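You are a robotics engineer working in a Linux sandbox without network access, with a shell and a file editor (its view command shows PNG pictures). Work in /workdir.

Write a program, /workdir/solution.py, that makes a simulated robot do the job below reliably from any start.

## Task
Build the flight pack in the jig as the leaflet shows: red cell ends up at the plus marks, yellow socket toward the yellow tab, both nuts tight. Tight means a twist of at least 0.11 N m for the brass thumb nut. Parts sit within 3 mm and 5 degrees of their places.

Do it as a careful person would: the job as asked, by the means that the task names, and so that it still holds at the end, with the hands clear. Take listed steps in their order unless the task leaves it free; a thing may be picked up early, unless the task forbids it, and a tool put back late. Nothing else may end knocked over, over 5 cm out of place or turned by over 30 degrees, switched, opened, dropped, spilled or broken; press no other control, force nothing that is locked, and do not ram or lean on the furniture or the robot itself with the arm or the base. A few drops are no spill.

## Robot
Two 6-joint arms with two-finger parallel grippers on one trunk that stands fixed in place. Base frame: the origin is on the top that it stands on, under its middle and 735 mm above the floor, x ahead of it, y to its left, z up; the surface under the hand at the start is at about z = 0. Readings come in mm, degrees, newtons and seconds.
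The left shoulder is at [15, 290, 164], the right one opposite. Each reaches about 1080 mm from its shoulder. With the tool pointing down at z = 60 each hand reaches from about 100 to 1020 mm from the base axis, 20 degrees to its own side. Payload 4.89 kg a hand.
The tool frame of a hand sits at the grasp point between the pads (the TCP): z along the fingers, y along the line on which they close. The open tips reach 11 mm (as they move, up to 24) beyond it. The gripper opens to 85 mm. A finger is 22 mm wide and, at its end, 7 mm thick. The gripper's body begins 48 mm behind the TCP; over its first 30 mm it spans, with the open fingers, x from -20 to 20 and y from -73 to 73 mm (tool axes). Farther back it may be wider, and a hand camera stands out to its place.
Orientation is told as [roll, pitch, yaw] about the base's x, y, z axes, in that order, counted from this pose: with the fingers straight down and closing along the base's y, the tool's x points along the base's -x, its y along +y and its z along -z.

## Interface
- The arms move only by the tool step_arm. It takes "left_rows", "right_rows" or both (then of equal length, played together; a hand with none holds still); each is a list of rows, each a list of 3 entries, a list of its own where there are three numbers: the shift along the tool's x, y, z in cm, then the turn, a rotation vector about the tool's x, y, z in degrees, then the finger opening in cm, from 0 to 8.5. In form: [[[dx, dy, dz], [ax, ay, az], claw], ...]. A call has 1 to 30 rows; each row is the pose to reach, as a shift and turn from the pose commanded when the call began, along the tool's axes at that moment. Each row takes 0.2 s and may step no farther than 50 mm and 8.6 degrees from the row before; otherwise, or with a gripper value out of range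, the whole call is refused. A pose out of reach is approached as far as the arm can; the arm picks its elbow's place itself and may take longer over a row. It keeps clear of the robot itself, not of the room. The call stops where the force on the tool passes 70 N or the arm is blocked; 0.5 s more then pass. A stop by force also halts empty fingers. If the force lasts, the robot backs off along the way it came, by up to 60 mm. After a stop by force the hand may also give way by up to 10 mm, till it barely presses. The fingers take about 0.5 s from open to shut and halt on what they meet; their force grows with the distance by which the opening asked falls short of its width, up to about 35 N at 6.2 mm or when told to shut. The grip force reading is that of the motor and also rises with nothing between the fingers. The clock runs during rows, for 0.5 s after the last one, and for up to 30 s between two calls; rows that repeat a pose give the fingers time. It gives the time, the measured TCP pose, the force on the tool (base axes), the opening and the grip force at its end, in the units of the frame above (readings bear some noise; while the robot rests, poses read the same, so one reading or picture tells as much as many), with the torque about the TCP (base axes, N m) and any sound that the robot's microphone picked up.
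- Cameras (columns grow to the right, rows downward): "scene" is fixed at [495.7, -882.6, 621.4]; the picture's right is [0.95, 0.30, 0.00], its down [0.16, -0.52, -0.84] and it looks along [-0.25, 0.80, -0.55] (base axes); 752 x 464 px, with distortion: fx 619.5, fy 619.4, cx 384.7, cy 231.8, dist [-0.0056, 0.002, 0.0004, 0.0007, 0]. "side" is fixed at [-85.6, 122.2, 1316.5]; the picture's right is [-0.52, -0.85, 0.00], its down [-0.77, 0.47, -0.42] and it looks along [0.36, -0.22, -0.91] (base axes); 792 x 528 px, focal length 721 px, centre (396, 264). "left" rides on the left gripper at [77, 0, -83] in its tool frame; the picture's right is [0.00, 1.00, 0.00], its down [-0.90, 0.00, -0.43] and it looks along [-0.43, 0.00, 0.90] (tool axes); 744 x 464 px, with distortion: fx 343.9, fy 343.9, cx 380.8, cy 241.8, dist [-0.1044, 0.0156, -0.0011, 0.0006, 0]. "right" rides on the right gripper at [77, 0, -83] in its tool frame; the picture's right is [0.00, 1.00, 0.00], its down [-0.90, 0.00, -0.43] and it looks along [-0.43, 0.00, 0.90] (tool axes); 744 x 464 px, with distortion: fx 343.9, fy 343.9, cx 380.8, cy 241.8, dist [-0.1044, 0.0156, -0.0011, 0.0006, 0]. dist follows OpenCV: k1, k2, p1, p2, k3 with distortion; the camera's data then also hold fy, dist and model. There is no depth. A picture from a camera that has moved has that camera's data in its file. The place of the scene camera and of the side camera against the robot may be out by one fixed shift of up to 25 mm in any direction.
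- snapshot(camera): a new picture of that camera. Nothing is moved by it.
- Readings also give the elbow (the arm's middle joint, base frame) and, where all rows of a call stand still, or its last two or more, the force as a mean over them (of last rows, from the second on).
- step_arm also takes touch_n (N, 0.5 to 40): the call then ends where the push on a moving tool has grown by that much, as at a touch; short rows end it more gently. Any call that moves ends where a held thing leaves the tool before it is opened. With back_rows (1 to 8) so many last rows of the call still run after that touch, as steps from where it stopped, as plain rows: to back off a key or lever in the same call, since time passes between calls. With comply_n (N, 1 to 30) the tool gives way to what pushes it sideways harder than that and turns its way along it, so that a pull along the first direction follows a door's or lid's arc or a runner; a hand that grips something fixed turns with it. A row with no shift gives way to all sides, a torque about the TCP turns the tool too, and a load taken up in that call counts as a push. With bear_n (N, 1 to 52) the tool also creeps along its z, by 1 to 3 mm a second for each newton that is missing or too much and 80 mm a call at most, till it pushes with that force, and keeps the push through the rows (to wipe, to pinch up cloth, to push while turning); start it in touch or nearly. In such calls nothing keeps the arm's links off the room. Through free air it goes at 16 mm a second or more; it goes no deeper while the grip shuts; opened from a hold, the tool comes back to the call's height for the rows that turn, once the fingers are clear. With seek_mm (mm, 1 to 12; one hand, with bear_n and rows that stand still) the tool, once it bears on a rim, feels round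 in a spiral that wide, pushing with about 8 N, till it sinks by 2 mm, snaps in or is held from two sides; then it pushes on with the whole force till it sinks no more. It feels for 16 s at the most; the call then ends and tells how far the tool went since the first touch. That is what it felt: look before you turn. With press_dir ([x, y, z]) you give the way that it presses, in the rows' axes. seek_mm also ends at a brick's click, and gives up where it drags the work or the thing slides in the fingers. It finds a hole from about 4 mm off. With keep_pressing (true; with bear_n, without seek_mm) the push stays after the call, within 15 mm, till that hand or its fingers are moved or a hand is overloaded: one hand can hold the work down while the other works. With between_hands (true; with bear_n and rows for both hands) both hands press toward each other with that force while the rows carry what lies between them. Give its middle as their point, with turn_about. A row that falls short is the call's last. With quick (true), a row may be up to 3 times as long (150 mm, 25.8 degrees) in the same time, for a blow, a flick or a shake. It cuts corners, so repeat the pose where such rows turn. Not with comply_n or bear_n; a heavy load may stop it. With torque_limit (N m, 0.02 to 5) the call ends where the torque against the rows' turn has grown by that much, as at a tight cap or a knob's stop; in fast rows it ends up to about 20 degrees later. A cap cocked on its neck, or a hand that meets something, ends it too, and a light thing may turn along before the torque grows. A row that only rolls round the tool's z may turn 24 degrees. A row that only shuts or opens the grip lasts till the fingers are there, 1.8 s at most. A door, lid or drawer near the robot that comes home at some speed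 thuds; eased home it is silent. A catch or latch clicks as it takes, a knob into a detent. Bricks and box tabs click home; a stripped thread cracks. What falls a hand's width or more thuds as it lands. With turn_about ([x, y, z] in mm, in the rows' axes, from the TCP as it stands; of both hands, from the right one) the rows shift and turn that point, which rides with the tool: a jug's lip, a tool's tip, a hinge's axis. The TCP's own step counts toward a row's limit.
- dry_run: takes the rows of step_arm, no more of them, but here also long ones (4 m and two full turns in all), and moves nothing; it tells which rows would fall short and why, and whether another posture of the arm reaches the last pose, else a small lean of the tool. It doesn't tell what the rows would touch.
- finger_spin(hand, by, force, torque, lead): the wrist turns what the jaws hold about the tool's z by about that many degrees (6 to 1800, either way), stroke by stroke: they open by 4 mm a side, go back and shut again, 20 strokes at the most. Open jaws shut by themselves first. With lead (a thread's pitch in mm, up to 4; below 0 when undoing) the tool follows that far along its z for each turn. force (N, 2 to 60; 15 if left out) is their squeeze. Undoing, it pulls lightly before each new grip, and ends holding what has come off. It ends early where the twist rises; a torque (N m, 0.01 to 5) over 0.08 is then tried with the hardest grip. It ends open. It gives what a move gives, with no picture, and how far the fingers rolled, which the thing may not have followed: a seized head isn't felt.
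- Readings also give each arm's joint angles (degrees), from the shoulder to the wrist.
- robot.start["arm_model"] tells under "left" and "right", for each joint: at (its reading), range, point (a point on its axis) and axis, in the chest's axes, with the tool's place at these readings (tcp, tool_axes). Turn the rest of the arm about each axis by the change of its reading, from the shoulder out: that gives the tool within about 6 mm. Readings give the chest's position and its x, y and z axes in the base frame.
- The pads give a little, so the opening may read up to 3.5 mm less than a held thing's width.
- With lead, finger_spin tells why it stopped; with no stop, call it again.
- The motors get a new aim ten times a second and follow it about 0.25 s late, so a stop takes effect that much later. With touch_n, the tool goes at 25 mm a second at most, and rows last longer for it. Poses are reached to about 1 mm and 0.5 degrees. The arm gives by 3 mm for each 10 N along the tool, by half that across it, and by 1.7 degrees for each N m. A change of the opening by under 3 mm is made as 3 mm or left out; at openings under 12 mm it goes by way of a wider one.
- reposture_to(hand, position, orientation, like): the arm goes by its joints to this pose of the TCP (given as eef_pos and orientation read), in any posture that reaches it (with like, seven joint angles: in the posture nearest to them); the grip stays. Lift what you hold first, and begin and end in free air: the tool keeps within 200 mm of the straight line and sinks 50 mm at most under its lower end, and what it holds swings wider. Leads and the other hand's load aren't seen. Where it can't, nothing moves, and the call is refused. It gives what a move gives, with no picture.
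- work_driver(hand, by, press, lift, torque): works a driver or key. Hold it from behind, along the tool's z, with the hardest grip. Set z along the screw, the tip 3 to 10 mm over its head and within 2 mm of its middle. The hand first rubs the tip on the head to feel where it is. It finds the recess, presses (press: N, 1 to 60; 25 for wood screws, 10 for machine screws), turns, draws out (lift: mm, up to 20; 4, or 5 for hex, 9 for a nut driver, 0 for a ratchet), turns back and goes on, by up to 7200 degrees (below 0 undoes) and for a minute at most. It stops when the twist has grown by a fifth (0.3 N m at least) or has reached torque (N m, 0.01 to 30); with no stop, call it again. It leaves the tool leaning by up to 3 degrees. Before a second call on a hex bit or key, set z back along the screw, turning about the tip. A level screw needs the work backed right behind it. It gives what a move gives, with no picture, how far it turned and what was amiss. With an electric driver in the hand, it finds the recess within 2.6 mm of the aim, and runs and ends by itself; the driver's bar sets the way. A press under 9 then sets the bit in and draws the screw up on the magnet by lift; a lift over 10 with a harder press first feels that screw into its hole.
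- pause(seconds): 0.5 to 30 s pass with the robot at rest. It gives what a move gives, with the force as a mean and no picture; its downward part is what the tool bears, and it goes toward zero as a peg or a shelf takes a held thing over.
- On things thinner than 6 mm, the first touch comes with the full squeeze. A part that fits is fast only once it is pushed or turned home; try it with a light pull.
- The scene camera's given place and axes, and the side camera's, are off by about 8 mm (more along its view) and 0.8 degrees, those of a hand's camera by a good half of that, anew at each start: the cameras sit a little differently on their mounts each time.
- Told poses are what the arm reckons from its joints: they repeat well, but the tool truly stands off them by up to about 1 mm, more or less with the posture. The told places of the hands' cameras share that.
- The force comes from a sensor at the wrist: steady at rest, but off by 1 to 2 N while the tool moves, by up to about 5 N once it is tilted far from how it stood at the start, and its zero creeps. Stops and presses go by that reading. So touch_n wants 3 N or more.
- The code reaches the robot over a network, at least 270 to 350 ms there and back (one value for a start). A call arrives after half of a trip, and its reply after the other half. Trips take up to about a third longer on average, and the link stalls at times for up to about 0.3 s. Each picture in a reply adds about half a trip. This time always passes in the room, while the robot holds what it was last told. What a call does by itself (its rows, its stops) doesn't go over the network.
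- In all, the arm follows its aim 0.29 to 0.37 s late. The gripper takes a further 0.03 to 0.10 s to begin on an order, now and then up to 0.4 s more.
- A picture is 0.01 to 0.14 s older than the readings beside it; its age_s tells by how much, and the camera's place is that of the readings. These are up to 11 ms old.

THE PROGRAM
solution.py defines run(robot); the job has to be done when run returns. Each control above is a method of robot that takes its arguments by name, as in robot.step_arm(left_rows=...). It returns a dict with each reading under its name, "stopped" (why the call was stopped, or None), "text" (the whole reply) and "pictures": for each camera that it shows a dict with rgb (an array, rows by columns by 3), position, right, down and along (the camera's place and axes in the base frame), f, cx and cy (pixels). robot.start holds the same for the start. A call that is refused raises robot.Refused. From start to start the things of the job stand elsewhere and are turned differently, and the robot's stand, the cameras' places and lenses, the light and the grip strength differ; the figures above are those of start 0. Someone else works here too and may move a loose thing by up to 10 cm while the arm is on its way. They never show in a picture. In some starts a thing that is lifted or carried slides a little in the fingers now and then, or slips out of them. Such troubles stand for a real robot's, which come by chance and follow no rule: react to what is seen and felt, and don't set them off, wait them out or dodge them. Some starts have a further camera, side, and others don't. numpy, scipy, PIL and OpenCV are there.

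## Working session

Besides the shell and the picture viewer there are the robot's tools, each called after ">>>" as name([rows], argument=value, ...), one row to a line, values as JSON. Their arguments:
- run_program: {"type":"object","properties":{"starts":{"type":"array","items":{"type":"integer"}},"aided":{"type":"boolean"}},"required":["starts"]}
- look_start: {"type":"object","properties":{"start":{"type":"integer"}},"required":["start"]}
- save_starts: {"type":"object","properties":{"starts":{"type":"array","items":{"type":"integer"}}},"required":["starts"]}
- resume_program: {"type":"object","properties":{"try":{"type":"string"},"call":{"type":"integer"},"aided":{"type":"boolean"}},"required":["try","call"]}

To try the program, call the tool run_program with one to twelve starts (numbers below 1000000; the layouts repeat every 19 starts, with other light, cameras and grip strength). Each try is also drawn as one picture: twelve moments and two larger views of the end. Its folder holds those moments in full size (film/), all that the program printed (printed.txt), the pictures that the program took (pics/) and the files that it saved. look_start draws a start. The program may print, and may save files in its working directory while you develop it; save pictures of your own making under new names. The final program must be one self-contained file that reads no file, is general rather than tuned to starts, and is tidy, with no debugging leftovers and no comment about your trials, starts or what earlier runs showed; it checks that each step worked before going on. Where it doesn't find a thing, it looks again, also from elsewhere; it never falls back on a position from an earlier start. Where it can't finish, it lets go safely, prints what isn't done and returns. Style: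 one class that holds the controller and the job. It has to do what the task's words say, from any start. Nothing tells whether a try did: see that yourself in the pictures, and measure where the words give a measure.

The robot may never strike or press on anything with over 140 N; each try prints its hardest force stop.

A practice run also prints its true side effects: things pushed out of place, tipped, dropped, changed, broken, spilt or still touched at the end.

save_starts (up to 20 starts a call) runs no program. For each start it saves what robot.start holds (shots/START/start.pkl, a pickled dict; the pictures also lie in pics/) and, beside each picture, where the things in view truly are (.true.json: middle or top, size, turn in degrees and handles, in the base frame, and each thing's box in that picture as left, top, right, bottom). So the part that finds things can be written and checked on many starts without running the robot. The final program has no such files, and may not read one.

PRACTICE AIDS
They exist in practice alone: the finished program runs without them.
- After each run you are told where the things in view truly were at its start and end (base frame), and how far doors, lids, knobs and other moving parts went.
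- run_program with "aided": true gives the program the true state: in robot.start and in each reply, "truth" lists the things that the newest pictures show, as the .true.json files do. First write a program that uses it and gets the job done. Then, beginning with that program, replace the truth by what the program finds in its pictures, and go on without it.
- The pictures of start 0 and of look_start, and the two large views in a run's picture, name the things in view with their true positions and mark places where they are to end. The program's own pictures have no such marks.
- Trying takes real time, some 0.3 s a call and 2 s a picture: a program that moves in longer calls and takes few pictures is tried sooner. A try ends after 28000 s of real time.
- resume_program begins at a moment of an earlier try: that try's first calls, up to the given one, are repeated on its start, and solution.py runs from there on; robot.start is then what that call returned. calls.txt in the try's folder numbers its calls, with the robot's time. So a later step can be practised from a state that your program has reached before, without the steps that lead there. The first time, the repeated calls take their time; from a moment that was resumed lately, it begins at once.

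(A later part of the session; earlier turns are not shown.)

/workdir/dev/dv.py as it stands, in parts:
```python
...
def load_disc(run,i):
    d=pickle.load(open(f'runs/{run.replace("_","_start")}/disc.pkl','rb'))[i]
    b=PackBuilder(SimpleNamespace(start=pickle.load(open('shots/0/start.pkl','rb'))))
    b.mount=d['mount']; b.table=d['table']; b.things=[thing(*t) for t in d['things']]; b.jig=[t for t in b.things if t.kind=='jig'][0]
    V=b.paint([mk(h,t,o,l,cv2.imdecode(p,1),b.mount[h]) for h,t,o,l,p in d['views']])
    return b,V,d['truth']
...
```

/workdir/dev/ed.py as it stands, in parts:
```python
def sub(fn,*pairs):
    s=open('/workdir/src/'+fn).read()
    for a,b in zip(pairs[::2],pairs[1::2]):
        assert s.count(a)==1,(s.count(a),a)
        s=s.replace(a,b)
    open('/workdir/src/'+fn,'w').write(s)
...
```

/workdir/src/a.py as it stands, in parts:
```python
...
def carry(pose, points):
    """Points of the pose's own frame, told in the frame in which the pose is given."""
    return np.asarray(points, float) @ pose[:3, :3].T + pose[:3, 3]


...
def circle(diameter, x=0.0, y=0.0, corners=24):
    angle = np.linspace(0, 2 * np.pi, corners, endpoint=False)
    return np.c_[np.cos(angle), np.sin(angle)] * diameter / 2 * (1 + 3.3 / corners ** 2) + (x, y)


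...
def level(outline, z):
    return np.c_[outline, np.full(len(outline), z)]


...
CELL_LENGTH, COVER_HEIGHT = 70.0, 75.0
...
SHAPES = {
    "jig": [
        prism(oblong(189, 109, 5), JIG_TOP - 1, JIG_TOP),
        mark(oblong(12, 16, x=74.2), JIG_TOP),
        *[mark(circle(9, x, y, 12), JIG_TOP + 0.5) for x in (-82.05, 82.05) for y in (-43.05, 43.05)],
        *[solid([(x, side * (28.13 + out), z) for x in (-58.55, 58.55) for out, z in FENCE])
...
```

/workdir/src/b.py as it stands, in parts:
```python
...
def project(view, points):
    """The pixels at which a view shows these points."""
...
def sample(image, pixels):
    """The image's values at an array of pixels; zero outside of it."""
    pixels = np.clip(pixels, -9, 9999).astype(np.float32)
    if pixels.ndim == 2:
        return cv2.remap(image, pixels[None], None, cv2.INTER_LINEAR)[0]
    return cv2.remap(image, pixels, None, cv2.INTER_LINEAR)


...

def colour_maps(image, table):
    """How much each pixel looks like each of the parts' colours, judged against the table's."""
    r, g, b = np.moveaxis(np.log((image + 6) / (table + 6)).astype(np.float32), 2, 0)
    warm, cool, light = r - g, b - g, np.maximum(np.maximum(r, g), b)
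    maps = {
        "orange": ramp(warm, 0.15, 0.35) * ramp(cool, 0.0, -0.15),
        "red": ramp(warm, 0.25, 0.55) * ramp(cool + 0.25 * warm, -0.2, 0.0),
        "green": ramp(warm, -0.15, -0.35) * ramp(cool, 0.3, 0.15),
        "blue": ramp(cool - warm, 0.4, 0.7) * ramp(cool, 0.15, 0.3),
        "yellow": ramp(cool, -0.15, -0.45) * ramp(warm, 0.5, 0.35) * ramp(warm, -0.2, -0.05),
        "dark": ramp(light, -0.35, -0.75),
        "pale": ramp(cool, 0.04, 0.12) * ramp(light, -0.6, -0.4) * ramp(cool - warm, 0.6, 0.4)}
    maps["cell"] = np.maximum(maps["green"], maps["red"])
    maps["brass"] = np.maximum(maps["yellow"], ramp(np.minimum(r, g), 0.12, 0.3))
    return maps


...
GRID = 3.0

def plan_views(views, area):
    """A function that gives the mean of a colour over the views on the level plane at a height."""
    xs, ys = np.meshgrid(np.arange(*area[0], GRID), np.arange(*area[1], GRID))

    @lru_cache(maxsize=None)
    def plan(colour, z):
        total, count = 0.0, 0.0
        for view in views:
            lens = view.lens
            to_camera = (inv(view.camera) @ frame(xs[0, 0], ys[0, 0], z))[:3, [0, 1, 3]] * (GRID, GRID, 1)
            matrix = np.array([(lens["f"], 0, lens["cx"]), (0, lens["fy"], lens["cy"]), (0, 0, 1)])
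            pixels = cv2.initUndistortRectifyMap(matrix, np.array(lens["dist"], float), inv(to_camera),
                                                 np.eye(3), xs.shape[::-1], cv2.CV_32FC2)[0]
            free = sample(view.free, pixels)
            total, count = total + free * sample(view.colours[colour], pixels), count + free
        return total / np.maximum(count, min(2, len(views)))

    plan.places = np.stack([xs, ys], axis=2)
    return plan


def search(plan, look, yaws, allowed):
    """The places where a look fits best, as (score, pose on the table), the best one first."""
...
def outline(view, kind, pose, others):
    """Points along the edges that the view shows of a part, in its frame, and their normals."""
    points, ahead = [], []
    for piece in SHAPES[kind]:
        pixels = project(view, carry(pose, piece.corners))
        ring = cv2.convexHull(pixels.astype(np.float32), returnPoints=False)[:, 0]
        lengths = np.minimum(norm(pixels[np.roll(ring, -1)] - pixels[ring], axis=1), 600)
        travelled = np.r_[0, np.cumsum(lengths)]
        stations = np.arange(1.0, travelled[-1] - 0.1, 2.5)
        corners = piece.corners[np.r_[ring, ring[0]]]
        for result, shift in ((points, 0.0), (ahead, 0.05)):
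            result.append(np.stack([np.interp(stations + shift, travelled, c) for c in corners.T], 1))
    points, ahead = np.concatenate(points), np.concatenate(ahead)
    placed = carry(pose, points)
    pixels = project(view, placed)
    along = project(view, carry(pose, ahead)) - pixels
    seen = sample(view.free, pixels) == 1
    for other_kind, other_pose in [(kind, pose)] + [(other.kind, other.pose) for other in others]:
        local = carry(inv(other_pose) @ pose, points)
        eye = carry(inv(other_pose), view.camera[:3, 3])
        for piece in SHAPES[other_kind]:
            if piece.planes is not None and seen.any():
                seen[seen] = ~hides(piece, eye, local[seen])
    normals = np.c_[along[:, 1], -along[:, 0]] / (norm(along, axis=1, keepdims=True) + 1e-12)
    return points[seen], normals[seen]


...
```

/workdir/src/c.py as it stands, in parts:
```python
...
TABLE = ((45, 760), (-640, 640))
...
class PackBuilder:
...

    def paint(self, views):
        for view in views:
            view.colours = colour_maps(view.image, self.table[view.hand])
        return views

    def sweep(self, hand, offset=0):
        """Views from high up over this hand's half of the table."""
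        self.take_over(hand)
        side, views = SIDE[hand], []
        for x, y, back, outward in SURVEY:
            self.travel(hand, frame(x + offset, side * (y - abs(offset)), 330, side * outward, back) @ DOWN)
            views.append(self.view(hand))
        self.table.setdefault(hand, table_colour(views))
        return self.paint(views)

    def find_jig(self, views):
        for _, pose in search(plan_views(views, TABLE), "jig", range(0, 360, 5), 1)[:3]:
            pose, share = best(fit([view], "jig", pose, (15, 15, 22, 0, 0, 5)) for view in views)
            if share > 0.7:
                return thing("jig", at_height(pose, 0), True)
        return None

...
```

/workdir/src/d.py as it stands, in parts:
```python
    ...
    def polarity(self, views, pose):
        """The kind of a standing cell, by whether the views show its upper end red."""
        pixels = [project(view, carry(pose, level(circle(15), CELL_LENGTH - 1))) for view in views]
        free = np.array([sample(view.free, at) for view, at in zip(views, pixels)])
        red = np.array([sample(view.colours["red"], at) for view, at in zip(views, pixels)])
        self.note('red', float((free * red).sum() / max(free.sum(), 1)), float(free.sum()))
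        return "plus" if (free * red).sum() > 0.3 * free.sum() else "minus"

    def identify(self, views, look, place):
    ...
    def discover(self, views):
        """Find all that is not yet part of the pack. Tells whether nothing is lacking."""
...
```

```bash
cd /workdir && head -c 29000 src/e.py
```

```text
    # ---------------------------------------------------------------------------------- planning

    def others(self, part):
        """All that stands about, but for this part and what the hands hold."""
        return [one for one in self.things if not any(one is it for it in (part, *self.load.values()))]

    def seat(self, step):
        """The pose in which a step's part is to end."""
        for one in self.things:
            if one.fitted and one.kind == "carrier":
                return one.pose @ frame(*step.place)
        return self.jig.pose @ frame(z=JIG_TOP) @ frame(*step.place)

    def grip_for(self, part, yaw, lean):
        """The tool's pose in the part's frame when it holds the part."""
        width, x, tips = HOLDS[part.kind]
        if part.kind in CELLS and not stands(part):
            tips = 0.6 * CELL_LENGTH
        past_stud = 38 * np.sign(lean) if part.kind == "carrier" and abs(lean) > 15 else 0
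        pads = frame(x, yaw=yaw) @ frame(past_stud, pitch=lean)
        grip = pads @ frame(z=finger_reach(width) - PAD_DEPTH) @ DOWN
        return frame(z=tips - underside(grip, gripper_boxes(width)[:1])) @ grip

    def strain(self, hand, pose):
        """How awkward it is for the arm to stand like this; infinite where it may not."""
        heading, radius, z, pitch, roll, twist = self.posture(hand, pose)
        forearm = z - WRIST_BACK * pose[2, 2] + WRIST_LENGTH * np.sin(np.radians(pitch))
        if abs(twist) > TWIST_LIMIT or not 200 < radius < 950 or forearm < 175 \
                or not self.shoulder_is_clear(hand, heading):
            return np.inf
        return (abs(twist) + pitch ** 2 + roll ** 2) / 60 + radius / 100 + max(0, 250 - radius) / 4

    def room(self, pose, opening, points):
        """How near the hand comes to the points and, less strictly, to the table."""
        boxes = gripper_boxes(opening)
        return min(clearance(pose, boxes, points), 2 * underside(pose, boxes))

    def obstacles(self, part, place):
        points = self.points(self.others(part))
        return points[norm(points[:, :2] - place[:2, 3], axis=1) < 300]

    def ways_to_place(self, part, goal, leans):
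        """For each hand and lean, the cost of each turn of the grip with the part at the goal."""
        points, ways = self.obstacles(part, goal), {}
        leans = [lean for lean in leans if clearance(
            self.grip_for(part, 0, lean), gripper_boxes(HOLDS[part.kind][0] + 8), skin(part.kind)) > 2]
        for lean, yaw in product(leans, range(0, 360, 15 if part.kind in ROUND else 180)):
            pose = goal @ self.grip_for(part, yaw, lean)
            strains = {hand: self.strain(hand, pose) for hand in SIDE}
            room = self.room(pose, HOLDS[part.kind][0] + 5, points) if min(strains.values()) < np.inf else 0
            for hand, strain in strains.items():
                if room > 1 and strain < np.inf:
                    ways.setdefault((hand, lean), {})[yaw] = 30 / min(room, 6) + strain
        return ways

    def ways_to_move(self, part, goal, leans):
        """The plans by which one grip takes the part from where it is to the goal."""
        width, ways = HOLDS[part.kind][0], self.ways_to_place(part, goal, leans)
        points = self.obstacles(part, part.pose)
        yaws = range(0, 360, 15 if part.kind in ROUND and stands(part) else 180)
        for (hand, lean), yaw in product(ways, yaws):
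            costs = ways[hand, lean]
            last_yaw = min(costs, key=costs.get) if part.kind in ROUND else yaw
            pose = part.pose @ self.grip_for(part, yaw, lean)
            pose[2, 3] += max(0, 3 - underside(pose, gripper_boxes(width)[:1]))
            cost = costs.get(last_yaw, np.inf) + self.strain(hand, pose)
            for spare in (16, 8) if cost < np.inf else ():
                room = min(self.room(pose, width + spare, points), spare / 2)
                if room > 1.5:
                    yield SimpleNamespace(cost=cost + 40 / room, hand=hand, part=part, lean=lean,
                                          grip=inv(part.pose) @ pose, opening=width + spare,
                                          turn=frame(yaw=last_yaw - yaw))

    def plan(self, parts, goal, leans):
        """Choose among the parts, the hands and the grips; the roomiest and plainest first."""
        plans = [plan for part in parts for plan in self.ways_to_move(part, goal, leans)]
        tried = []
        for plan in sorted(plans, key=lambda plan: plan.cost):
            choice = (plan.hand, id(plan.part), plan.lean)
            if tried.count(choice) < 4:
                tried.append(choice)
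                self.take_over(plan.hand)
                if self.in_reach(plan.hand, plan.part.pose @ plan.grip):
                    self.note('plan', plan.part.kind, plan.hand, plan.part.pose[:3, 3], 'lean', plan.lean, 'open', plan.opening, 'cost', float(plan.cost), len(tried), 'to', goal[:3, 3])
                    return plan
        return None

    def spare_places(self, part):
        """A few free places on the table where the part could stand, the nearest first."""
        places = np.array(list(product(range(200, 481, 20), range(-280, 281, 20))), float)
        size = norm(skin(part.kind)[:, :2], axis=1).max()
        gap = cKDTree(self.points(self.others(part))[:, :2]).query(places)[0] - size
        merit = np.minimum(gap, 60) - 0.1 * norm(places - part.pose[:2, 3], axis=1)
        merit[(gap < 20) | ~self.vacant(places, self.others(part))] = -np.inf
        for _ in range(5):
            if merit.max() > -np.inf:
                place = places[merit.argmax()]
                merit[norm(places - place, axis=1) < 70] = -np.inf
                yield frame(*place, yaw=yaw_of(part.pose) if stands(part) else 0)

    # --------------------------------------------------------------------------- taking and leaving

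    def sight(self, hand, part, span):
        """Look at a part where it stands and correct its pose; it may be out by span."""
        view = self.view(hand)
        turn = 0 if part.kind in ROUND and stands(part) else span / 2
        pose, share = fit([view], part.kind, part.pose, (span, span, 0, 0, 0, turn), self.others(part))
        self.show('sight', view, part.kind, pose, share, difference(part.pose, pose))
        if share < 0.5 or not self.is_right_way_up(view, part.kind, pose):
            raise RuntimeError(f"the {name(part.kind)} is not where it was seen")
        part.pose = pose

    def is_right_way_up(self, view, kind, pose):
        return kind not in CELLS or tilt_of(pose) > 45 or self.polarity(self.paint([view]), pose) == kind

    def is_held(self, hand, part):
        return -4.5 < self.state[hand + "_opening"] - HOLDS[part.kind][0] < 3

    def pick(self, plan):
        """Come down to the part, looking at it on the way, and take it."""
        hand, part = plan.hand, plan.part
        self.opening[hand] = plan.opening
        self.travel(hand, self.lifted(hand, part.pose @ plan.grip))
        self.sight(hand, part, 8)
        for height, span in ((30, 3), (0, 2)):
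            if self.feel(hand, frame(z=height) @ part.pose @ plan.grip) > 2:
                raise RuntimeError(f"something is in the way to the {name(part.kind)}")
            self.sight(hand, part, span)
        part.origin, part.grip = part.pose, inv(self.tool(hand)) @ part.pose
        part.grip[1, 3] = inv(plan.grip)[1, 3]
        self.set_fingers(hand, 0)
        self.note('closed', self.state[hand + '_opening'], self.state[hand + '_finger_force'], self.state[hand + '_ft_force'])
        if not self.is_held(hand, part):
            self.set_fingers(hand, plan.opening)
            raise RuntimeError(f"the {name(part.kind)} is not between the fingers")
        self.load[hand] = part
        self.shift(hand, frame(z=12) @ self.aim[hand])

    def ease(self, hand):
        """Stop pushing down, so that the hand stays where it is when the fingers open."""
        self.play(hand, [at_height(self.aim[hand], self.tool(hand)[2, 3])])

    def let_go(self, hand, spare):
        self.load[hand] = None
        self.set_fingers(hand, min(self.state[hand + "_opening"] + spare, 85))
        self.rise(hand, 45)

    def put_down(self, hand, pose):
        """Set the held part down at this pose."""
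        part = self.load[hand]
        goal = pose @ inv(part.grip)
        self.travel(hand, self.lifted(hand, goal))
        self.feel(hand, frame(z=-1.5) @ goal, 6)
        self.ease(hand)
        self.let_go(hand, 10)
        part.pose = pose

    def rearrange(self, kind):
        """Stand a part of this kind in a free place, or else a part that crowds it."""
        loose = [one for one in self.things if one.kind in HOLDS and not one.fitted]
        for part in loose:
            if {kind, part.kind} == set(CELLS) and not stands(part):
                part.kind, part.pose = kind, part.pose @ frame(z=CELL_LENGTH, roll=180)
        wanted = [part for part in loose if part.kind == kind]
        if not wanted:
            raise RuntimeError(f"no {name(kind)} is in sight")
        crowding = [part for part in loose if part.kind != kind and stands(part)
                    and norm((part.pose - wanted[0].pose)[:2, 3]) < 140]
        crowding.sort(key=lambda part: norm((part.pose - wanted[0].pose)[:2, 3]))
        for part in wanted + crowding:
            for place in self.spare_places(part):
                plan = self.plan([part], place, LEANS + STEEP_LEANS[:2] if stands(part) else STEEP_LEANS)
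                if plan:
                    self.pick(plan)
                    return self.put_down(plan.hand, place @ plan.turn)
        raise RuntimeError(f"no hand has room to take the {name(kind)}")

    def plan_step(self, step, parts):
        leans = (0,) if step.kind == "nut" else LEANS
        return self.plan(parts, frame(z=step.rest) @ self.seat(step), leans)

    def fetch(self, step):
        """Take a part for the step, in a grip that suits its seat."""
        for _ in range(4):
            plan = self.plan_step(step, [one for one in self.things
                                         if one.kind == step.kind and stands(one) and not one.fitted])
            if plan:
                self.pick(plan)
                return plan
            self.rearrange(step.kind)
        raise RuntimeError(f"no grip on the {name(step.kind)} suits its seat")

    # ------------------------------------------------------------------------------------ fitting

    def see_pack(self, view):
        """Correct where the jig and the carrier are, as this view shows them."""
        for part in self.things:
            if part.fitted and part.kind in ("jig", "carrier"):
                start, span = (part.pose, 2.0) if part is self.jig else (self.jig.pose @ frame(z=JIG_TOP), 0.7)
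                others = self.others(part) + [self.load[view.hand]]
                pose, share = fit([view], part.kind, start, (span, span, 0, 0, 0, 0.5), others)
                self.show('pack', view, part.kind, pose, share, difference(start, pose))
                part.pose = pose if share > 0.5 else start

    def see_load(self, hand):
        """Where the held part is. It may have sagged or swung between the pads, or shifted anyhow."""
        view, part = self.view(hand), self.load[hand]
        hinge = frame(*carry(view.tool, (0, 0, finger_reach(view.opening) - PAD_DEPTH)),
                      yaw=np.degrees(np.arctan2(-view.tool[0, 1], view.tool[1, 1])))
        swing = 0.5 if part.kind == "nut" else 6
        sagged, shifted = (fit([view], part.kind, view.tool @ part.grip, span, self.others(part), hinge)
                           for span in ((0.2, 0.7, 10, 0.3, swing, 0.3), (8, 0.7, 10, 0.5, 10, 0.5)))
        pose, share = sagged if sagged[1] > shifted[1] - 0.12 else shifted
        self.show('held', view, part.kind, pose, share, difference(inv(hinge) @ view.tool @ part.grip, inv(hinge) @ pose))
        self.note('shares', float(sagged[1]), float(shifted[1]))
        if share < 0.4 or not self.is_held(hand, part):
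            raise RuntimeError(f"the {name(part.kind)} does not sit in the fingers as it did")
        part.pose = pose
        return inv(view.tool) @ pose

    def insert(self, plan, step):
        """Lower the held part onto its seat and push it home; aim anew if it catches."""
        hand, part = plan.hand, plan.part

        def goal(z, aside=(0, 0)):
            return frame(*aside, z) @ self.seat(step) @ plan.turn @ inv(part.grip)

        self.travel(hand, self.lifted(hand, goal(step.entry + 15)))
        for aside in ((0, 0), (0, 0), (1, 0), (-1, 0), (0, 1), (0, -1)):
            part.grip = self.see_load(hand)
            self.feel(hand, goal(step.entry + 10))
            part.pose = self.tool(hand) @ part.grip
            self.see_pack(self.view(hand))
            droop = (self.tool(hand) - self.aim[hand])[:2, :3] @ part.grip[:3, 3]
            self.feel(hand, goal(step.entry + 3, aside - droop))
            self.feel(hand, goal(step.rest - 3, aside - droop), 12)
            self.ease(hand)
            self.see_load(hand)
            self.note('off', difference(self.seat(step) @ plan.turn, part.pose))
            if (part.pose - self.seat(step))[2, 3] < step.rest + 2.5:
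                return
            self.rise(hand, 15)
        raise RuntimeError(f"the {name(part.kind)} does not go in")

    def twist_held(self, hand):
        """Turn the nut on in small steps. Gives the greatest twist that it bears at rest."""
        posture = self.posture(hand, self.aim[hand])
        self.shift(hand, self.posed(hand, np.r_[posture[:5], np.clip(posture[5], -70, 150)]))
        zero, greatest = self.state[hand + "_ft_torque"][2], 0.0
        opening = self.state[hand + "_opening"]
        self.set_fingers(hand, 0)
        for _ in range(32):
            self.play(hand, [self.aim[hand] @ frame(yaw=2.5)] * 2)
            greatest = max(greatest, self.state[hand + "_ft_torque"][2] - zero)
            if greatest >= NUT_TWIST:
                break
        self.note('twist', float(greatest), _, self.state[hand + '_opening'], self.state[hand + '_finger_force'])
        self.set_fingers(hand, opening)
        return greatest

    def tighten(self, hand, step):
        """Spin the nut down its stud till it holds the twist."""
        self.load[hand] = None
        lowest = self.seat(step)[2, 3] + HOLDS["nut"][2] + finger_reach(HOLDS["nut"][0])
        for _ in range(8):
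            self.state = self.robot.finger_spin(hand=hand, by=900, torque=NUT_TWIST, lead=THREAD_PITCH)
            stopped, self.opening[hand] = self.state["stopped"], self.state[hand + "_opening"]
            self.resume(hand)
            self.note('spin', self.state['fingers rolled'], stopped, self.tool(hand)[:3, 3], self.state[hand + '_ft_force'])
            if self.aim[hand][2, 3] < lowest:
                self.shift(hand, at_height(self.aim[hand], lowest + 1))
            if stopped and self.twist_held(hand) >= LEAST_TWIST:
                return
        raise RuntimeError("the nut does not get tight")

    def height_over_seat(self, hand, step, part):
        """How far above its seat a look shows the step's part; infinite if it does not show."""
        view, seat = self.view(hand), self.seat(step)
        pose, share = best(fit([view], step.kind, frame(z=z) @ seat, (2, 2, 5, 1, 1, 1), self.others(part))
                           for z in {0, step.rest})
        self.show('check', view, step.kind, pose, share, difference(seat, pose))
        shows = share > 0.55 and tilt_of(pose) < 3 and self.is_right_way_up(view, step.kind, pose)
        return (pose - seat)[2, 3] if shows else np.inf

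    def confirm(self, plan, step):
        """Make sure that the part is home; press a cell down that has not slid home by itself."""
        hand = plan.hand
        for turn in (0, 50, -100):
            posture = self.posture(hand, self.aim[hand])
            posture[5] -= turn * np.sign(posture[5])
            if turn:
                self.travel(hand, self.posed(hand, posture))
            if self.height_over_seat(hand, step, plan.part) < 2.8:
                plan.part.pose, plan.part.fitted = self.seat(step), True
                return
            if step.kind == "minus":
                goal = frame(z=step.rest - 3) @ self.seat(step) @ plan.turn @ plan.grip
                self.opening[hand] = 0
                self.travel(hand, self.lifted(hand, goal))
                self.feel(hand, goal, 8)
                self.opening[hand] = plan.opening
                self.rise(hand)
        raise RuntimeError(f"the {name(step.kind)} does not show in its seat")

    def find_at_seat(self, step):
        """Look whether a part that is nowhere on the table is at its seat. Gives a plan if so."""
        part = thing(step.kind, frame(z=step.rest) @ self.seat(step))
        plan = self.plan_step(step, [part])
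        if not plan:
            return None
        self.opening[plan.hand], plan.turn = plan.opening, frame()
        self.travel(plan.hand, self.lifted(plan.hand, frame(z=45) @ part.pose @ plan.grip))
        if self.height_over_seat(plan.hand, step, part) > step.rest + 4:
            return None
        self.things.append(part)
        if step.kind == "nut":
            self.feel(plan.hand, part.pose @ plan.grip)
        return plan

    # ------------------------------------------------------------------------------------ the job

    def assemble(self, step):
        """Carry out one step of the leaflet."""
        plan = self.find_at_seat(step) if self.lacking(step.kind) else None
        if not plan:
            plan = self.fetch(step)
            self.insert(plan, step)
        if step.kind == "nut":
            self.tighten(plan.hand, step)
        self.let_go(plan.hand, 5 if step.kind in ROUND else 10)
        self.confirm(plan, step)

    def free_hands(self):
        """Put back what a hand still holds, and lift both hands clear."""
        for hand, part in self.load.items():
            if part and self.state[hand + "_opening"] > 5:
                self.put_down(hand, part.origin)
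            self.load[hand] = None
            self.rise(hand)
            self.opening[hand] = 85.0

    def persist(self, step):
        """Carry out a step; after a mishap, free the hands, look round anew and try again."""
        for attempt in range(6):
            try:
                if attempt:
                    self.free_hands()
                    self.discover(self.look_round(SWEEP_OFFSETS[(attempt - 1) % len(SWEEP_OFFSETS)]))
                return self.assemble(step)
            except (RuntimeError, self.robot.Refused) as mishap:
                print(f"While fitting the {name(step.kind)}: {mishap}.")
                self.note('mishap')
        raise RuntimeError(f"the {name(step.kind)} could not be fitted")

    def withdraw(self):
        """Leave both hands open, empty and clear of the work."""
        try:
            self.free_hands()
            for hand in SIDE:
                self.park(hand)
        except (RuntimeError, self.robot.Refused) as mishap:
            print(f"The hands could not be drawn back all the way: {mishap}.")

    def build(self):
        left = list(STEPS)
        try:
            self.survey()
            while left:
                self.note('==', left[0].kind)
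                self.persist(left[0])
                left.pop(0)
            print("The pack is built and both nuts are tight.")
        except (RuntimeError, self.robot.Refused) as mishap:
            print(f"Stopped because {mishap}. Not fitted: {', '.join(name(step.kind) for step in left)}.")
        self.withdraw()


def run(robot):
    PackBuilder(robot).build()
```

```bash
cd /workdir && cat dev/common.py dev/tail.py dev/lg.sh dev/mk.sh dev/sh.py dev/dv.py dev/t6.py; sh dev/mk.sh && python3 -c "import solution" && wc -l solution.py; cat v/layouts.txt | head -40 | cut -c1-260
```

```text
import pickle, traceback
np.set_printoptions(precision=2,suppress=True,linewidth=200)
SHOTS=[]; LOG=[]; DISC=[]
def _pack(v): return (v.hand,v.tool,v.opening,v.lens,cv2.imencode('.png',v.image.round().astype(np.uint8))[1])
def _note(s,*a):
    if a[0]=='played':
        t=[l for l in s.state['text'].split('\n') if not l.startswith(('left','right','chest','time'))]
        if not t: return
        a=('reply',a[1],' | '.join(t)[:300],s.tool(a[1])[:3,3],s.state[a[1]+'_opening'])
    if a[0]=='discovered':
        DISC.append(dict(views=[_pack(v) for v in a[1]],mount=dict(s.mount),table=s.table,things=[(t.kind,t.pose,t.fitted) for t in s.things],truth=TRUTH[-len(a[1]):]))
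        a=('discovered',len(DISC)-1,' '.join(f"{t.kind}({t.pose[0,3]:.0f},{t.pose[1,3]:.0f},{yaw_of(t.pose):.0f}{'' if stands(t) else ',lying'})" for t in s.things if not t.fitted))
    if a[0]=='mishap': a=('MISHAP',traceback.format_exc().strip().split('\n')[-1],[l.split()[-1] for l in traceback.format_exc().split('\n') if l.startswith('  File')])
    LOG.append(' '.join(map(str,[getattr(s,'calls',0),f"{s.state['time']:.0f}s",*[round(float(x),2) if isinstance(x,float) else x for x in a]])))
def _show(s,tag,v,kind,pose,share,d):
    _note(s,tag,kind,'#%d'%len(SHOTS),float(share),d)
    SHOTS.append(dict(tag=tag,kind=kind,pose=pose,share=share,view=_pack(v),mount=s.mount[v.hand],things=[(t.kind,t.pose,t.fitted) for t in s.things],truth=TRUTH[-1] if TRUTH else None))
PackBuilder.note=_note; PackBuilder.show=_show
TRUTH=[]
class Counted:
    def __init__(s,r): s.r=r; s.start=r.start; s.Refused=r.Refused; s.n=0
    def __getattr__(s,k):
        def f(**a):
            s.n+=1; s.b.calls=s.n; o=getattr(s.r,k)(**a)
            if k=='snapshot': TRUTH.append(o.get('truth'))
            return o
        return f
def _save():
    pickle.dump(SHOTS,open('shots.pkl','wb')); pickle.dump(DISC,open('disc.pkl','wb')); open('log.txt','w').write('\n'.join(LOG)+'\n')
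def run(robot):
    r=Counted(robot); b=r.b=PackBuilder(r)
    try: b.build()
    except Exception: traceback.print_exc()
    _save()
# usage: lg.sh 015_1 [pattern to keep]
grep -vE " (score|identify|red) " runs/$(echo $1|sed s/_/_start/)/log.txt | sed 's/the force on the tool changed by as much as was asked.*tool got/TOUCH/; s/stopped in row \([0-9]*\) ([a-z]* hand)/row \1/' | grep -E "${2:-.}" | cut -c1-${3:-200}
cd /workdir; cat src/?.py dev/common.py dev/${1:-tail}.py > solution.py; python3 -c "import ast;ast.parse(open('solution.py').read())"; wc -l solution.py; date
exec(open('dev/off.py').read())
def shots(run):
    S=pickle.load(open(glob.glob(f'runs/{run}/shots.pkl')[0],'rb'))
    for s in S:
        h,tool,op,lens,png=s['view']; s['v']=mk(h,tool,op,lens,cv2.imdecode(png,1),s['mount']); s['T']=[thing(*t) for t in s['things']]
    return S
def true_of(s):
    c=carry(s['pose'],MID.get(s['kind'],(0,0,0))); T=[x for x in s.get('truth') or [] if NAME.get(s['kind'],'?') in x['name']]
    if not T: return c,None
    x=min(T,key=lambda x:norm(x['centre']-c)); return c,(x['centre'],x['yaw'],x['tilt'])
if __name__=='__main__' and len(sys.argv)>2 and sys.argv[0].endswith('sh.py'):
    S=shots(sys.argv[1].replace('_','_start')); ims=[]
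    for i in sys.argv[2:]:
        whole=i.endswith('w'); i=int(i.strip('w')); s=S[i]
        im=overlay(s['v'],[(s['kind'],s['pose'])],0,None if whole else (440,400)); cv2.putText(im,f"{i} {s['tag']} {s['share']:.2f}",(5,16),0,.55,(0,255,255),2); ims.append(im); print(i,s['tag'],s['kind'],*true_of(s))
    mont(ims,min(2 if whole else 4,len(ims)),'v/a.png')
exec(open('dev/off.py').read())
def load_disc(run,i):
    d=pickle.load(open(f'runs/{run.replace("_","_start")}/disc.pkl','rb'))[i]
    b=PackBuilder(SimpleNamespace(start=pickle.load(open('shots/0/start.pkl','rb'))))
    b.mount=d['mount']; b.table=d['table']; b.things=[thing(*t) for t in d['things']]; b.jig=[t for t in b.things if t.kind=='jig'][0]
    V=b.paint([mk(h,t,o,l,cv2.imdecode(p,1),b.mount[h]) for h,t,o,l,p in d['views']])
    return b,V,d['truth']
if __name__=='__main__' and sys.argv[0].endswith('dv.py'):
    b,V,T=load_disc(sys.argv[1],int(sys.argv[2]))
    ims=[cv2.resize(overlay(v,[(t.kind,t.pose) for t in b.things if t.kind!='trunk']),None,fx=.8,fy=.8,interpolation=cv2.INTER_AREA) for v in V[-9:]]
    mont(ims,3,'v/a.png')
exec(open('dev/dv.py').read())
def trial(tag,b,V,T):
    t=time.process_time(); LOG.clear(); ok=b.discover(V)
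    sh=[(l.split()[1],float(l.split()[-1])) for l in LOG if l.startswith('identify')]
    print(tag,len(V),ok,f'{time.process_time()-t:.0f}s',compare([x for x in b.things if not x.fitted],T),'|',' '.join(f'{k[0]}{s*100:.0f}' for k,s in sh),flush=True)
for a in sys.argv[1:]:
    if a.startswith('009'):
        b,V,T=builder(f'runs/{a.replace("_","_start")}/survey.pkl')
        trial(a,b,[v for v in V if abs(v.tool[2,3]-330)<5],T)
    else:
        r,i=a.split(':'); b,V,T=load_disc(r,int(i)); trial(a,b,V,[x for t in T if t for x in t])
1267 solution.py
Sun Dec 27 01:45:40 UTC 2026
1267 solution.py
== 0 [550.9, 107.4, 287.9] [0.0, 0.0, -0.1] [581.5, -498.3, 313.6] [0.0, 0.0, -0.1] [0.1, -0.0, 164.0] [ 495.7 -882.6  621.4] [ -85.6  122.2 1316.5]
    black cell carrier     [288.0, -265.0, 49.0] [121.0, 55.0, 98.0] 127.0 0
    green contact board    [149.0, -167.0, 8.0] [100.0, 46.0, 16.0] 29.0 0
    orange pack cover      [431.0, -348.0, 38.0] [110.0, 55.0, 75.0] -137.0 0
    green lithium cell     [151.0, 109.0, 35.0] [21.0, 21.0, 70.0] 49.0 0
    green lithium cell     [290.0, 135.0, 40.0] [21.0, 21.0, 70.0] -40.0 180
    green lithium cell     [344.0, 160.0, 40.0] [21.0, 21.0, 70.0] 89.0 0
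    green lithium cell     [290.0, 83.0, 40.0] [21.0, 21.0, 70.0] 60.0 180
    green lithium cell     [419.0, 198.0, 35.0] [21.0, 21.0, 70.0] -68.0 0
    green lithium cell     [350.0, 83.0, 40.0] [21.0, 21.0, 70.0] 160.0 180
    brass thumb nut        [91.0, -58.0, 9.0] [18.0, 18.0, 18.0] -19.0 0
    brass thumb nut        [204.0, -83.0, 9.0] [18.0, 18.0, 18.0] 125.0 0
    leaflet                [623.0, -3.0, 133.0] [420.0, 193.0, 265.0] -82.0 0
    blue cell stand        [320.0, 135.0, 12.0] [150.0, 100.0, 23.0] -90.0 0
== 1 [545.6, 130.4, 250.3] [0.0, 0.0, 0.0] [520.1, -419.5, 339.2] [-0.1, 0.0, 0.0] [0.0, -0.1, 164.1] [ 389.2 -836.   622.9] [-105.   -83.9 1399.7]
    black cell carrier     [137.0, -144.0, 49.0] [121.0, 55.0, 98.0] -170.0 0
    green contact board    [455.0, -191.0, 8.0] [100.0, 46.0, 16.0] 135.0 0
    orange pack cover      [390.0, -352.0, 38.0] [110.0, 55.0, 75.0] 61.0 0
    green lithium cell     [348.0, 289.0, 35.0] [21.0, 21.0, 70.0] 43.0 0
    green lithium cell     [255.0, 123.0, 40.0] [21.0, 21.0, 70.0] -42.0 180
    green lithium cell     [470.0, 106.0, 35.0] [21.0, 21.0, 70.0] -76.0 0
    green lithium cell     [253.0, 71.0, 40.0] [21.0, 21.0, 70.0] 58.0 180
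    green lithium cell     [324.0, 231.0, 10.0] [21.0, 21.0, 70.0] 177.0 90
    green lithium cell     [313.0, 69.0, 40.0] [21.0, 21.0, 70.0] 158.0 180
    brass thumb nut        [261.0, -88.0, 9.0] [18.0, 18.0, 18.0] -151.0 0
    brass thumb nut        [189.0, -36.0, 9.0] [18.0, 18.0, 18.0] -123.0 0
    leaflet                [639.0, -102.0, 133.0] [420.0, 193.0, 265.0] -94.0 0
    blue cell stand        [285.0, 122.0, 12.0] [150.0, 100.0, 23.0] -92.0 0
== 2 [564.8, 376.0, 335.9] [-0.1, 0.0, -0.1] [577.6, -196.5, 314.1] [0.0, 0.0, -0.1] [0.1, 0.1, 164.0] [  28.7  -49.2 1016.4] [ 546.6 -227.2 1348.3]
    black cell carrier     [253.0, -118.0, 49.0] [121.0, 55.0, 98.0] 7.0 0
    green contact board    [227.0, -223.0, 8.0] [100.0, 46.0, 16.0] 70.0 0
    orange pack cover      [548.0, -292.0, 38.0] [110.0, 55.0, 75.0] 173.0 0
    green lithium cell     [221.0, 408.0, 35.0] [21.0, 21.0, 70.0] 132.0 0
    green lithium cell     [217.0, 292.0, 40.0] [21.0, 21.0, 70.0] -50.0 180
    green lithium cell     [276.0, 281.0, 40.0] [21.0, 21.0, 70.0] 0.0 0
    green lithium cell     [207.0, 241.0, 40.0] [21.0, 21.0, 70.0] 50.0 180
    green lithium cell     [473.0, 413.0, 35.0] [21.0, 21.0, 70.0] -58.0 0
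    green lithium cell     [267.0, 230.0, 40.0] [21.0, 21.0, 70.0] 150.0 180
    brass thumb nut        [276.0, 36.0, 9.0] [18.0, 18.0, 18.0] 171.0 0
    brass thumb nut        [320.0, -49.0, 9.0] [18.0, 18.0, 18.0] 70.0 0
```

>>> run_program(starts=[1,11,2,3,4,5,6,7,8], aided=true)

```text
start 1: the simulator could not run this start; take another

start 11: the simulator could not run this start; take another

start 2: the simulator could not run this start; take another

start 3: the simulator could not run this start; take another

start 4: the simulator could not run this start; take another

start 5: the simulator could not run this start; take another

start 6: the simulator could not run this start; take another

start 7: the program ran to its end; ended at 98 s after 41 calls; force stops 0; side effects: none; picture: runs/016_start7/film.png
truly, at the start (base frame, mm): black cell carrier middle [202.0, 81.0, 49.0], turned 126.0 degrees; green contact board middle [371.0, -157.0, 8.0], turned 155.0 degrees; orange pack cover middle [570.0, -241.0, 38.0], turned -62.0 degrees; green lithium cell middle [278.0, 325.0, 40.0], turned -126.0 degrees; green lithium cell middle [247.0, 282.0, 40.0], turned -76.0 degrees; green lithium cell middle [434.0, 179.0, 35.0], turned 72.0 degrees; green lithium cell middle [217.0, 240.0, 40.0], turned 24.0 degrees; green lithium cell middle [493.0, 299.0, 35.0], turned -59.0 degrees; green lithium cell middle [265.0, 205.0, 40.0], turned 124.0 degrees; brass thumb nut middle [386.0, 180.0, 9.0], turned 17.0 degrees; brass thumb nut middle [313.0, 144.0, 9.0], turned 53.0 degrees; leaflet middle [694.0, 132.0, 133.0], turned -85.0 degrees; blue cell stand middle [271.0, 265.0, 12.0], turned -126.0 degrees
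truly, at the end (base frame, mm): black cell carrier middle [202.0, 81.0, 49.0], turned 126.0 degrees; green contact board middle [371.0, -157.0, 8.0], turned 155.0 degrees; orange pack cover middle [570.0, -241.0, 38.0], turned -62.0 degrees; green lithium cell middle [278.0, 325.0, 40.0], turned -126.0 degrees; green lithium cell middle [247.0, 282.0, 40.0], turned -76.0 degrees; green lithium cell middle [434.0, 179.0, 35.0], turned 72.0 degrees; green lithium cell middle [217.0, 240.0, 40.0], turned 24.0 degrees; green lithium cell middle [493.0, 299.0, 35.0], turned -59.0 degrees; green lithium cell middle [265.0, 205.0, 40.0], turned 124.0 degrees; brass thumb nut middle [386.0, 180.0, 9.0], turned 17.0 degrees; brass thumb nut middle [313.0, 144.0, 9.0], turned 53.0 degrees; leaflet middle [694.0, 132.0, 133.0], turned -85.0 degrees; blue cell stand middle [271.0, 265.0, 12.0], turned -126.0 degrees
Traceback (most recent call last):
  File "solution.py", line 1265, in run
    try: b.build()
         ~~~~~~~^^
  File "solution.py", line 1219, in build
    self.survey()
    ~~~~~~~~~~~^^
  File "solution.py", line 849, in survey
    if self.discover(views):
       ~~~~~~~~~~~~~^^^^^^^
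  File "solution.py", line 821, in discover
    candidates = [self.identify(views, look, place) for _, look, place in places]
                  ~~~~~~~~~~~~~^^^^^^^^^^^^^^^^^^^^
  File "solution.py", line 800, in identify
    pose, share = best(fit(views, kind, place @ frame(yaw=yaw) @ rest, (8, 8, 0, 0, 0, turn), self.things,
                  ~~~~^^^^^^^^^^^^^^^^^^^^^^^^^^^^^^^^^^^^^^^^^^^^^^^^^^^^^^^^^^^^^^^^^^^^^^^^^^^^^^^^^^^^
  File "solution.py", line 470, in best
    return max(fits, key=lambda result: result[1])
  File "solution.py", line 800, in <genexpr>
    pose, share = best(fit(views, kind, place @ frame(yaw=yaw) @ rest, (8, 8, 0, 0, 0, turn), self.things,
                       ~~~^^^^^^^^^^^^^^^^^^^^^^^^^^^^^^^^^^^^^^^^^^^^^^^^^^^^^^^^^^^^^^^^^^^^^^^^^^^^^^^^
  File "solution.py", line 439, in fit
    profiles, slopes = edge_evidence(views, kind, pose, others, hinge, 30)
                       ~~~~~~~~~~~~~^^^^^^^^^^^^^^^^^^^^^^^^^^^^^^^^^^^^^^
  File "solution.py", line 420, in edge_evidence
    points, normals = outline(view, kind, pose, others)
                      ~~~~~~~^^^^^^^^^^^^^^^^^^^^^^^^^^
  File "solution.py", line 380, in outline
    seen = sample(view.free, pixels) == 1
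           ~~~~~~^^^^^^^^^^^^^^^^^^^
  File "solution.py", line 239, in sample
    return cv2.remap(image, pixels[None], None, cv2.INTER_LINEAR)[0]
           ~~~~~~~~~^^^^^^^^^^^^^^^^^^^^^^^^^^^^^^^^^^^^^^^^^^^^^
cv2.error: OpenCV(4.12.0) /io/opencv/modules/imgproc/src/imgwarp.cpp:1713: error: (-215:Assertion failed) dst.cols < SHRT_MAX && dst.rows < SHRT_MAX && src.cols < SHRT_MAX && src.rows < SHRT_MAX in function 'remap'

start 8: the simulator could not run this start; take another
```

```bash
cd /workdir; ls runs | tail -12; ls runs/016_start7; free -m; nproc; df -h /workdir /tmp | cat; ps aux --sort=-%mem | head -8 | cut -c1-200; tail -12 runs/016_start7/log.txt | cut -c1-200
```

```text
015_start0
015_start1
015_start11
016_start1
016_start11
016_start2
016_start3
016_start4
016_start5
016_start6
016_start7
016_start8
calls.txt
disc.pkl
film
film.png
log.txt
pics
printed.txt
shots.pkl
solution.py
               total        used        free      shared  buff/cache   available
Mem:            3984         290        3780          13          75        3694
Swap:              0           0           0
2
Filesystem      Size  Used Avail Use% Mounted on
/dev/vda        252G  2.7G   79G   4% /
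/dev/vda        252G  2.7G   79G   4% /
USER       PID %CPU %MEM    VSZ   RSS TTY      STAT START   TIME COMMAND
root         1  0.6  0.3  65948 13328 ?        S<Ll Dec26   0:54 /process_api --firecracker-init --addr 0.0.0.0:2024 --max-ws-buffer-size 32768 --block-local-connections --log-vsock-port 5002 --contro
agent     5517  0.0  0.1   7112  4212 ?        R    02:06   0:00 ps aux --sort=-%mem
agent     5519  0.0  0.0   7696  3404 ?        S    02:06   0:00 cut -c1-200
agent     5506  0.0  0.0   6148  3380 ?        S    02:06   0:00 bash /dev/fd/3
agent      446  0.0  0.0   6148  3332 ?        Ss   Dec26   0:00 bash /dev/fd/3
agent     5518  0.0  0.0   7696  3256 ?        S    02:06   0:00 head -8
30 64s cal right [  3.96  -1.23  -6.07  -0.03   0.27  -0.01 380.03  49.6  -89.99] 9 0.66
41 98s cal left [ -1.52   2.73   6.94  -0.34  -0.01   0.38 380.19  49.55 -89.99] 9 0.61
41 98s score [('leaflet', 1.01), ('leaflet', 0.6), ('leaflet', 0.56)]
41 98s score [('stand', 0.83)]
41 98s identify stand stand [271.22 264.49  -0.  ] 54.18 0.67
41 98s score [('carrier', 0.64), ('carrier', 0.52), ('carrier', 0.52)]
41 98s identify carrier carrier [205.16  76.11   0.  ] 126.11 0.73
```

```bash
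cd /workdir && for s in 1 11 2 3 4 5 6 8; do echo "== $s: $(ls runs/016_start$s | tr '\n' ' ') pics: $(ls runs/016_start$s/pics 2>/dev/null | wc -l)"; tail -2 runs/016_start$s/calls.txt 2>/dev/null | cut -c1-160; tail -3 runs/016_start$s/printed.txt 2>/dev/null| cut -c1-160; done; cat > dev/t7.py <<'E'
exec(open('dev/dv.py').read())
import resource
print('base MB',resource.getrusage(resource.RUSAGE_SELF).ru_maxrss/1024)
b,V,T=load_disc('015_1',0); print('loaded',len(V),resource.getrusage(resource.RUSAGE_SELF).ru_maxrss/1024)
t=time.process_time(); b.discover(V); print('disc',time.process_time()-t,resource.getrusage(resource.RUSAGE_SELF).ru_maxrss/1024)
E
python3 dev/t7.py
```

```text
== 1: pics printed.txt solution.py  pics: 44
== 11: pics printed.txt solution.py  pics: 44
== 2: pics printed.txt solution.py  pics: 44
== 3: pics printed.txt solution.py  pics: 44
== 4: pics printed.txt solution.py  pics: 44
== 5: pics printed.txt solution.py  pics: 44
== 6: pics printed.txt solution.py  pics: 44
== 8: pics printed.txt solution.py  pics: 44
base MB 100.171875
loaded 18 450.625Traceback (most recent call last):
  File "/workdir/dev/t7.py", line 5, in <module>
    t=time.process_time(); b.discover(V); print('disc',time.process_time()-t,resource.getrusage(resource.RUSAGE_SELF).ru_maxrss/1024)
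                           ~~~~~~~~~~^^^
  File "<string>", line 821, in discover
  File "<string>", line 800, in identify
  File "<string>", line 470, in best
  File "<string>", line 800, in <genexpr>
  File "<string>", line 439, in fit
  File "<string>", line 420, in edge_evidence
  File "<string>", line 380, in outline
  File "<string>", line 239, in sample
cv2.error: OpenCV(4.12.0) /io/opencv/modules/imgproc/src/imgwarp.cpp:1713: error: (-215:Assertion failed) dst.cols < SHRT_MAX && dst.rows < SHRT_MAX && src.cols < SHRT_MAX && src.rows < SHRT_MAX in function 'remap'
```

```bash
cd /workdir && cat dev/ed.py dev/off.py && cat > /tmp/e1.py <<'E'
exec(open('dev/ed.py').read())
sub('src/b.py',
'''def colour_maps(image, table):
    """How much each pixel looks like each of the parts' colours, judged against the table's."""
    r, g, b = np.moveaxis(np.log((image + 6) / (table + 6)).astype(np.float32), 2, 0)
''','''def colour_maps(values, table):
    """How much each pixel looks like each of the parts' colours, judged against the table's."""
    r, g, b = np.log((values + 6) / (table + 6)).astype(np.float32).T
''',
'''def plan_views(views, area):
    """A function that gives the mean of a colour over the views on the level plane at a height."""
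    xs, ys = np.meshgrid(np.arange(*area[0], GRID), np.arange(*area[1], GRID))
''','''def plan_views(views, tables, area):
    """A function that gives the mean of a colour over the views on the level plane at a height."""
    xs, ys = np.meshgrid(np.arange(*area[0], GRID), np.arange(*area[1], GRID))
''',
'''        total, count = 0.0, 0.0
''','''        total, count = np.zeros((2, *xs.shape), np.float32)
''',
'''            free = sample(view.free, pixels)
            total, count = total + free * sample(view.colours[colour], pixels), count + free
''','''            free = sample(view.free, pixels) == 1
            total[free] += colour_maps(sample(view.image, pixels)[free], tables[view.hand])[colour]
            count += free
''',
'''    points, ahead = [], []
    for piece in SHAPES[kind]:
        pixels = project(view, carry(pose, piece.corners))
''','''    points, ahead = [], []
    for piece in SHAPES[kind]:
        pixels = project(view, carry(pose, piece.corners))
        if not ((pixels.max(axis=0) > 0) & (pixels.min(axis=0) < view.free.shape[::-1])).all() \\
                or abs(pixels).max() > 9999:
            continue
''',
'''    points, ahead = np.concatenate(points), np.concatenate(ahead)
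    placed = carry(pose, points)
    pixels = project(view, placed)
''','''    if not sum(map(len, points)):
        return np.zeros((0, 3)), np.zeros((0, 2))
    points, ahead = np.concatenate(points), np.concatenate(ahead)
    pixels = project(view, carry(pose, points))
''')
sub('src/c.py',
'''    def paint(self, views):
        for view in views:
            view.colours = colour_maps(view.image, self.table[view.hand])
        return views

''','',
'''        return self.paint(views)

    def find_jig(self, views):
        for _, pose in search(plan_views(views, TABLE), "jig", range(0, 360, 5), 1)[:3]:''',
'''        return views

    def find_jig(self, views):
        for _, pose in search(plan_views(views, self.table, TABLE), "jig", range(0, 360, 5), 1)[:3]:''',
'''        return self.paint(views)''','''        return views''')
sub('src/d.py',
'''        pixels = [project(view, carry(pose, level(circle(15), CELL_LENGTH - 1))) for view in views]
        free = np.array([sample(view.free, at) for view, at in zip(views, pixels)])
        red = np.array([sample(view.colours["red"], at) for view, at in zip(views, pixels)])
        self.note('red', float((free * red).sum() / max(free.sum(), 1)), float(free.sum()))
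        return "plus" if (free * red).sum() > 0.3 * free.sum() else "minus"
''','''        red = []
        for view in views:
            pixels = project(view, carry(pose, level(circle(15), CELL_LENGTH - 1)))
            values = sample(view.image, pixels)[sample(view.free, pixels) == 1]
            red.extend(colour_maps(values, self.table[view.hand])["red"])
        self.note('red', float(sum(red) / max(len(red), 1)), len(red))
        return "plus" if sum(red) > 0.3 * len(red) else "minus"
''','plan_views(views, TABLE)','plan_views(views, self.table, TABLE)')
sub('src/e.py','self.polarity(self.paint([view]), pose)','self.polarity([view], pose)')
E
python3 /tmp/e1.py; sed -i 's/V=b.paint(\(.*\))$/V=\1/' dev/dv.py; grep -n paint dev/*.py src/*.py
```

```text
def sub(fn,*pairs):
    s=open('/workdir/src/'+fn).read()
    for a,b in zip(pairs[::2],pairs[1::2]):
        assert s.count(a)==1,(s.count(a),a)
        s=s.replace(a,b)
    open('/workdir/src/'+fn,'w').write(s)
def between(fn,a,b,new):
    s=open('/workdir/src/'+fn).read(); i=s.index(a); j=s.index(b,i+1)
    open('/workdir/src/'+fn,'w').write(s[:i]+new+s[j:])
import sys,pickle,time,glob;sys.path.insert(0,'dev')
exec(''.join(open(f).read() for f in sorted(glob.glob('src/?.py'))))
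from show import mont
np.set_printoptions(precision=2,suppress=True,linewidth=160)
LOG=[]
PackBuilder.note=lambda s,*a: LOG.append(" ".join(str(round(float(x),2) if isinstance(x,float) else x) for x in a if not isinstance(x,list) or a[0]=="score"))
def mk(h,tool,opening,lens,im,mount):
    v=SimpleNamespace(hand=h,tool=tool,opening=opening,lens=lens,image=im.astype(np.float32)); set_mount(v,mount); return v
def builder(fn):
    d=pickle.load(open(fn,'rb')); b=PackBuilder(SimpleNamespace(start=pickle.load(open('shots/0/start.pkl','rb'))))
    b.mount=d['mount']; b.table=d['table']; b.jig=thing('jig',d['jig'],True); b.things.append(b.jig)
    return b,b.paint([mk(*v,b.mount[v[0]]) for v in d['views']]),d['truth']
def overlay(v,items,zoom=1,size=None,others=()):
    uv=np.concatenate([project(v,carry(p,outline(v,k,p,others)[0])) for k,p in items]); im=(255*(v.image/255)**.75).astype(np.uint8)
    if size is None or not len(uv): M=np.array([[1.,0,0],[0,1,0]]); size=size or im.shape[1::-1]; zoom=1
    else:
        c=(uv.min(0)+uv.max(0))/2; zoom=zoom or min(5,.8*min(np.array(size)/(np.ptp(uv,axis=0)+1))); M=np.array([[zoom,0,size[0]/2-zoom*c[0]],[0,zoom,size[1]/2-zoom*c[1]]])
    im=cv2.warpAffine(im,M,size,flags=cv2.INTER_CUBIC)
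    for u in uv: cv2.circle(im,tuple(np.round(M@[*u,1]).astype(int)),1 if zoom>1.5 else 0,(255,0,255),-1)
    return im
NAME={'carrier':'carrier','board':'board','cover':'cover','plus':'lithium','minus':'lithium','nut':'nut','leaflet':'leaflet','stand':'stand'}
MID={'carrier':(5.5,0,49),'board':(0,0,8),'cover':(0,0,38),'plus':(0,0,35),'minus':(0,0,35),'nut':(0,0,9),'leaflet':(96,0,133),'stand':(0,0,12)}
def compare(things,truth):
    o=[]
    for t in things:
        if t.kind not in NAME: continue
        c=carry(t.pose,MID[t.kind]); T=[x for x in truth if NAME[t.kind] in x['name']]
        if not T: o.append(t.kind+'?'); continue
        x=min(T,key=lambda x:norm(x['centre']-c)); e=norm(x['centre']-c); dy=(yaw_of(t.pose)-x['yaw']-(90 if t.kind=='leaflet' else 0)+180)%360-180
        if t.kind=='stand': dy=(dy+90)%180-90
        o.append(f"{t.kind[:4]}:{e:.0f}"+(f"/{dy:.0f}" if t.kind not in('plus','minus','nut') else '')+('!POL' if t.kind in CELLS and (x['tilt']==180)!=(t.kind=='minus') else ''))
    return ' '.join(o)
dev/off.py:12:    return b,b.paint([mk(*v,b.mount[v[0]]) for v in d['views']]),d['truth']
dev/t2.py:4:    V=old(f'runs/007_start{s}/views.pkl'); paint(V)
src/c.py:241:    def paint(self, views):
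src/c.py:254:        return self.paint(views)
src/c.py:294:        return self.paint(views)
src/e.py:115:        return kind not in CELLS or tilt_of(pose) > 45 or self.polarity(self.paint([view]), pose) == kindTraceback (most recent call last):
  File "/tmp/e1.py", line 2, in <module>
    sub('src/b.py',
    ~~~^^^^^^^^^^^^
    '''def colour_maps(image, table):
    ^^^^^^^^^^^^^^^^^^^^^^^^^^^^^^^^^
    ...<38 lines>...
        pixels = project(view, carry(pose, points))
        ^^^^^^^^^^^^^^^^^^^^^^^^^^^^^^^^^^^^^^^^^^^
    ''')
    ^^^^
  File "<string>", line 2, in sub
FileNotFoundError: [Errno 2] No such file or directory: '/workdir/src/src/b.py'
```

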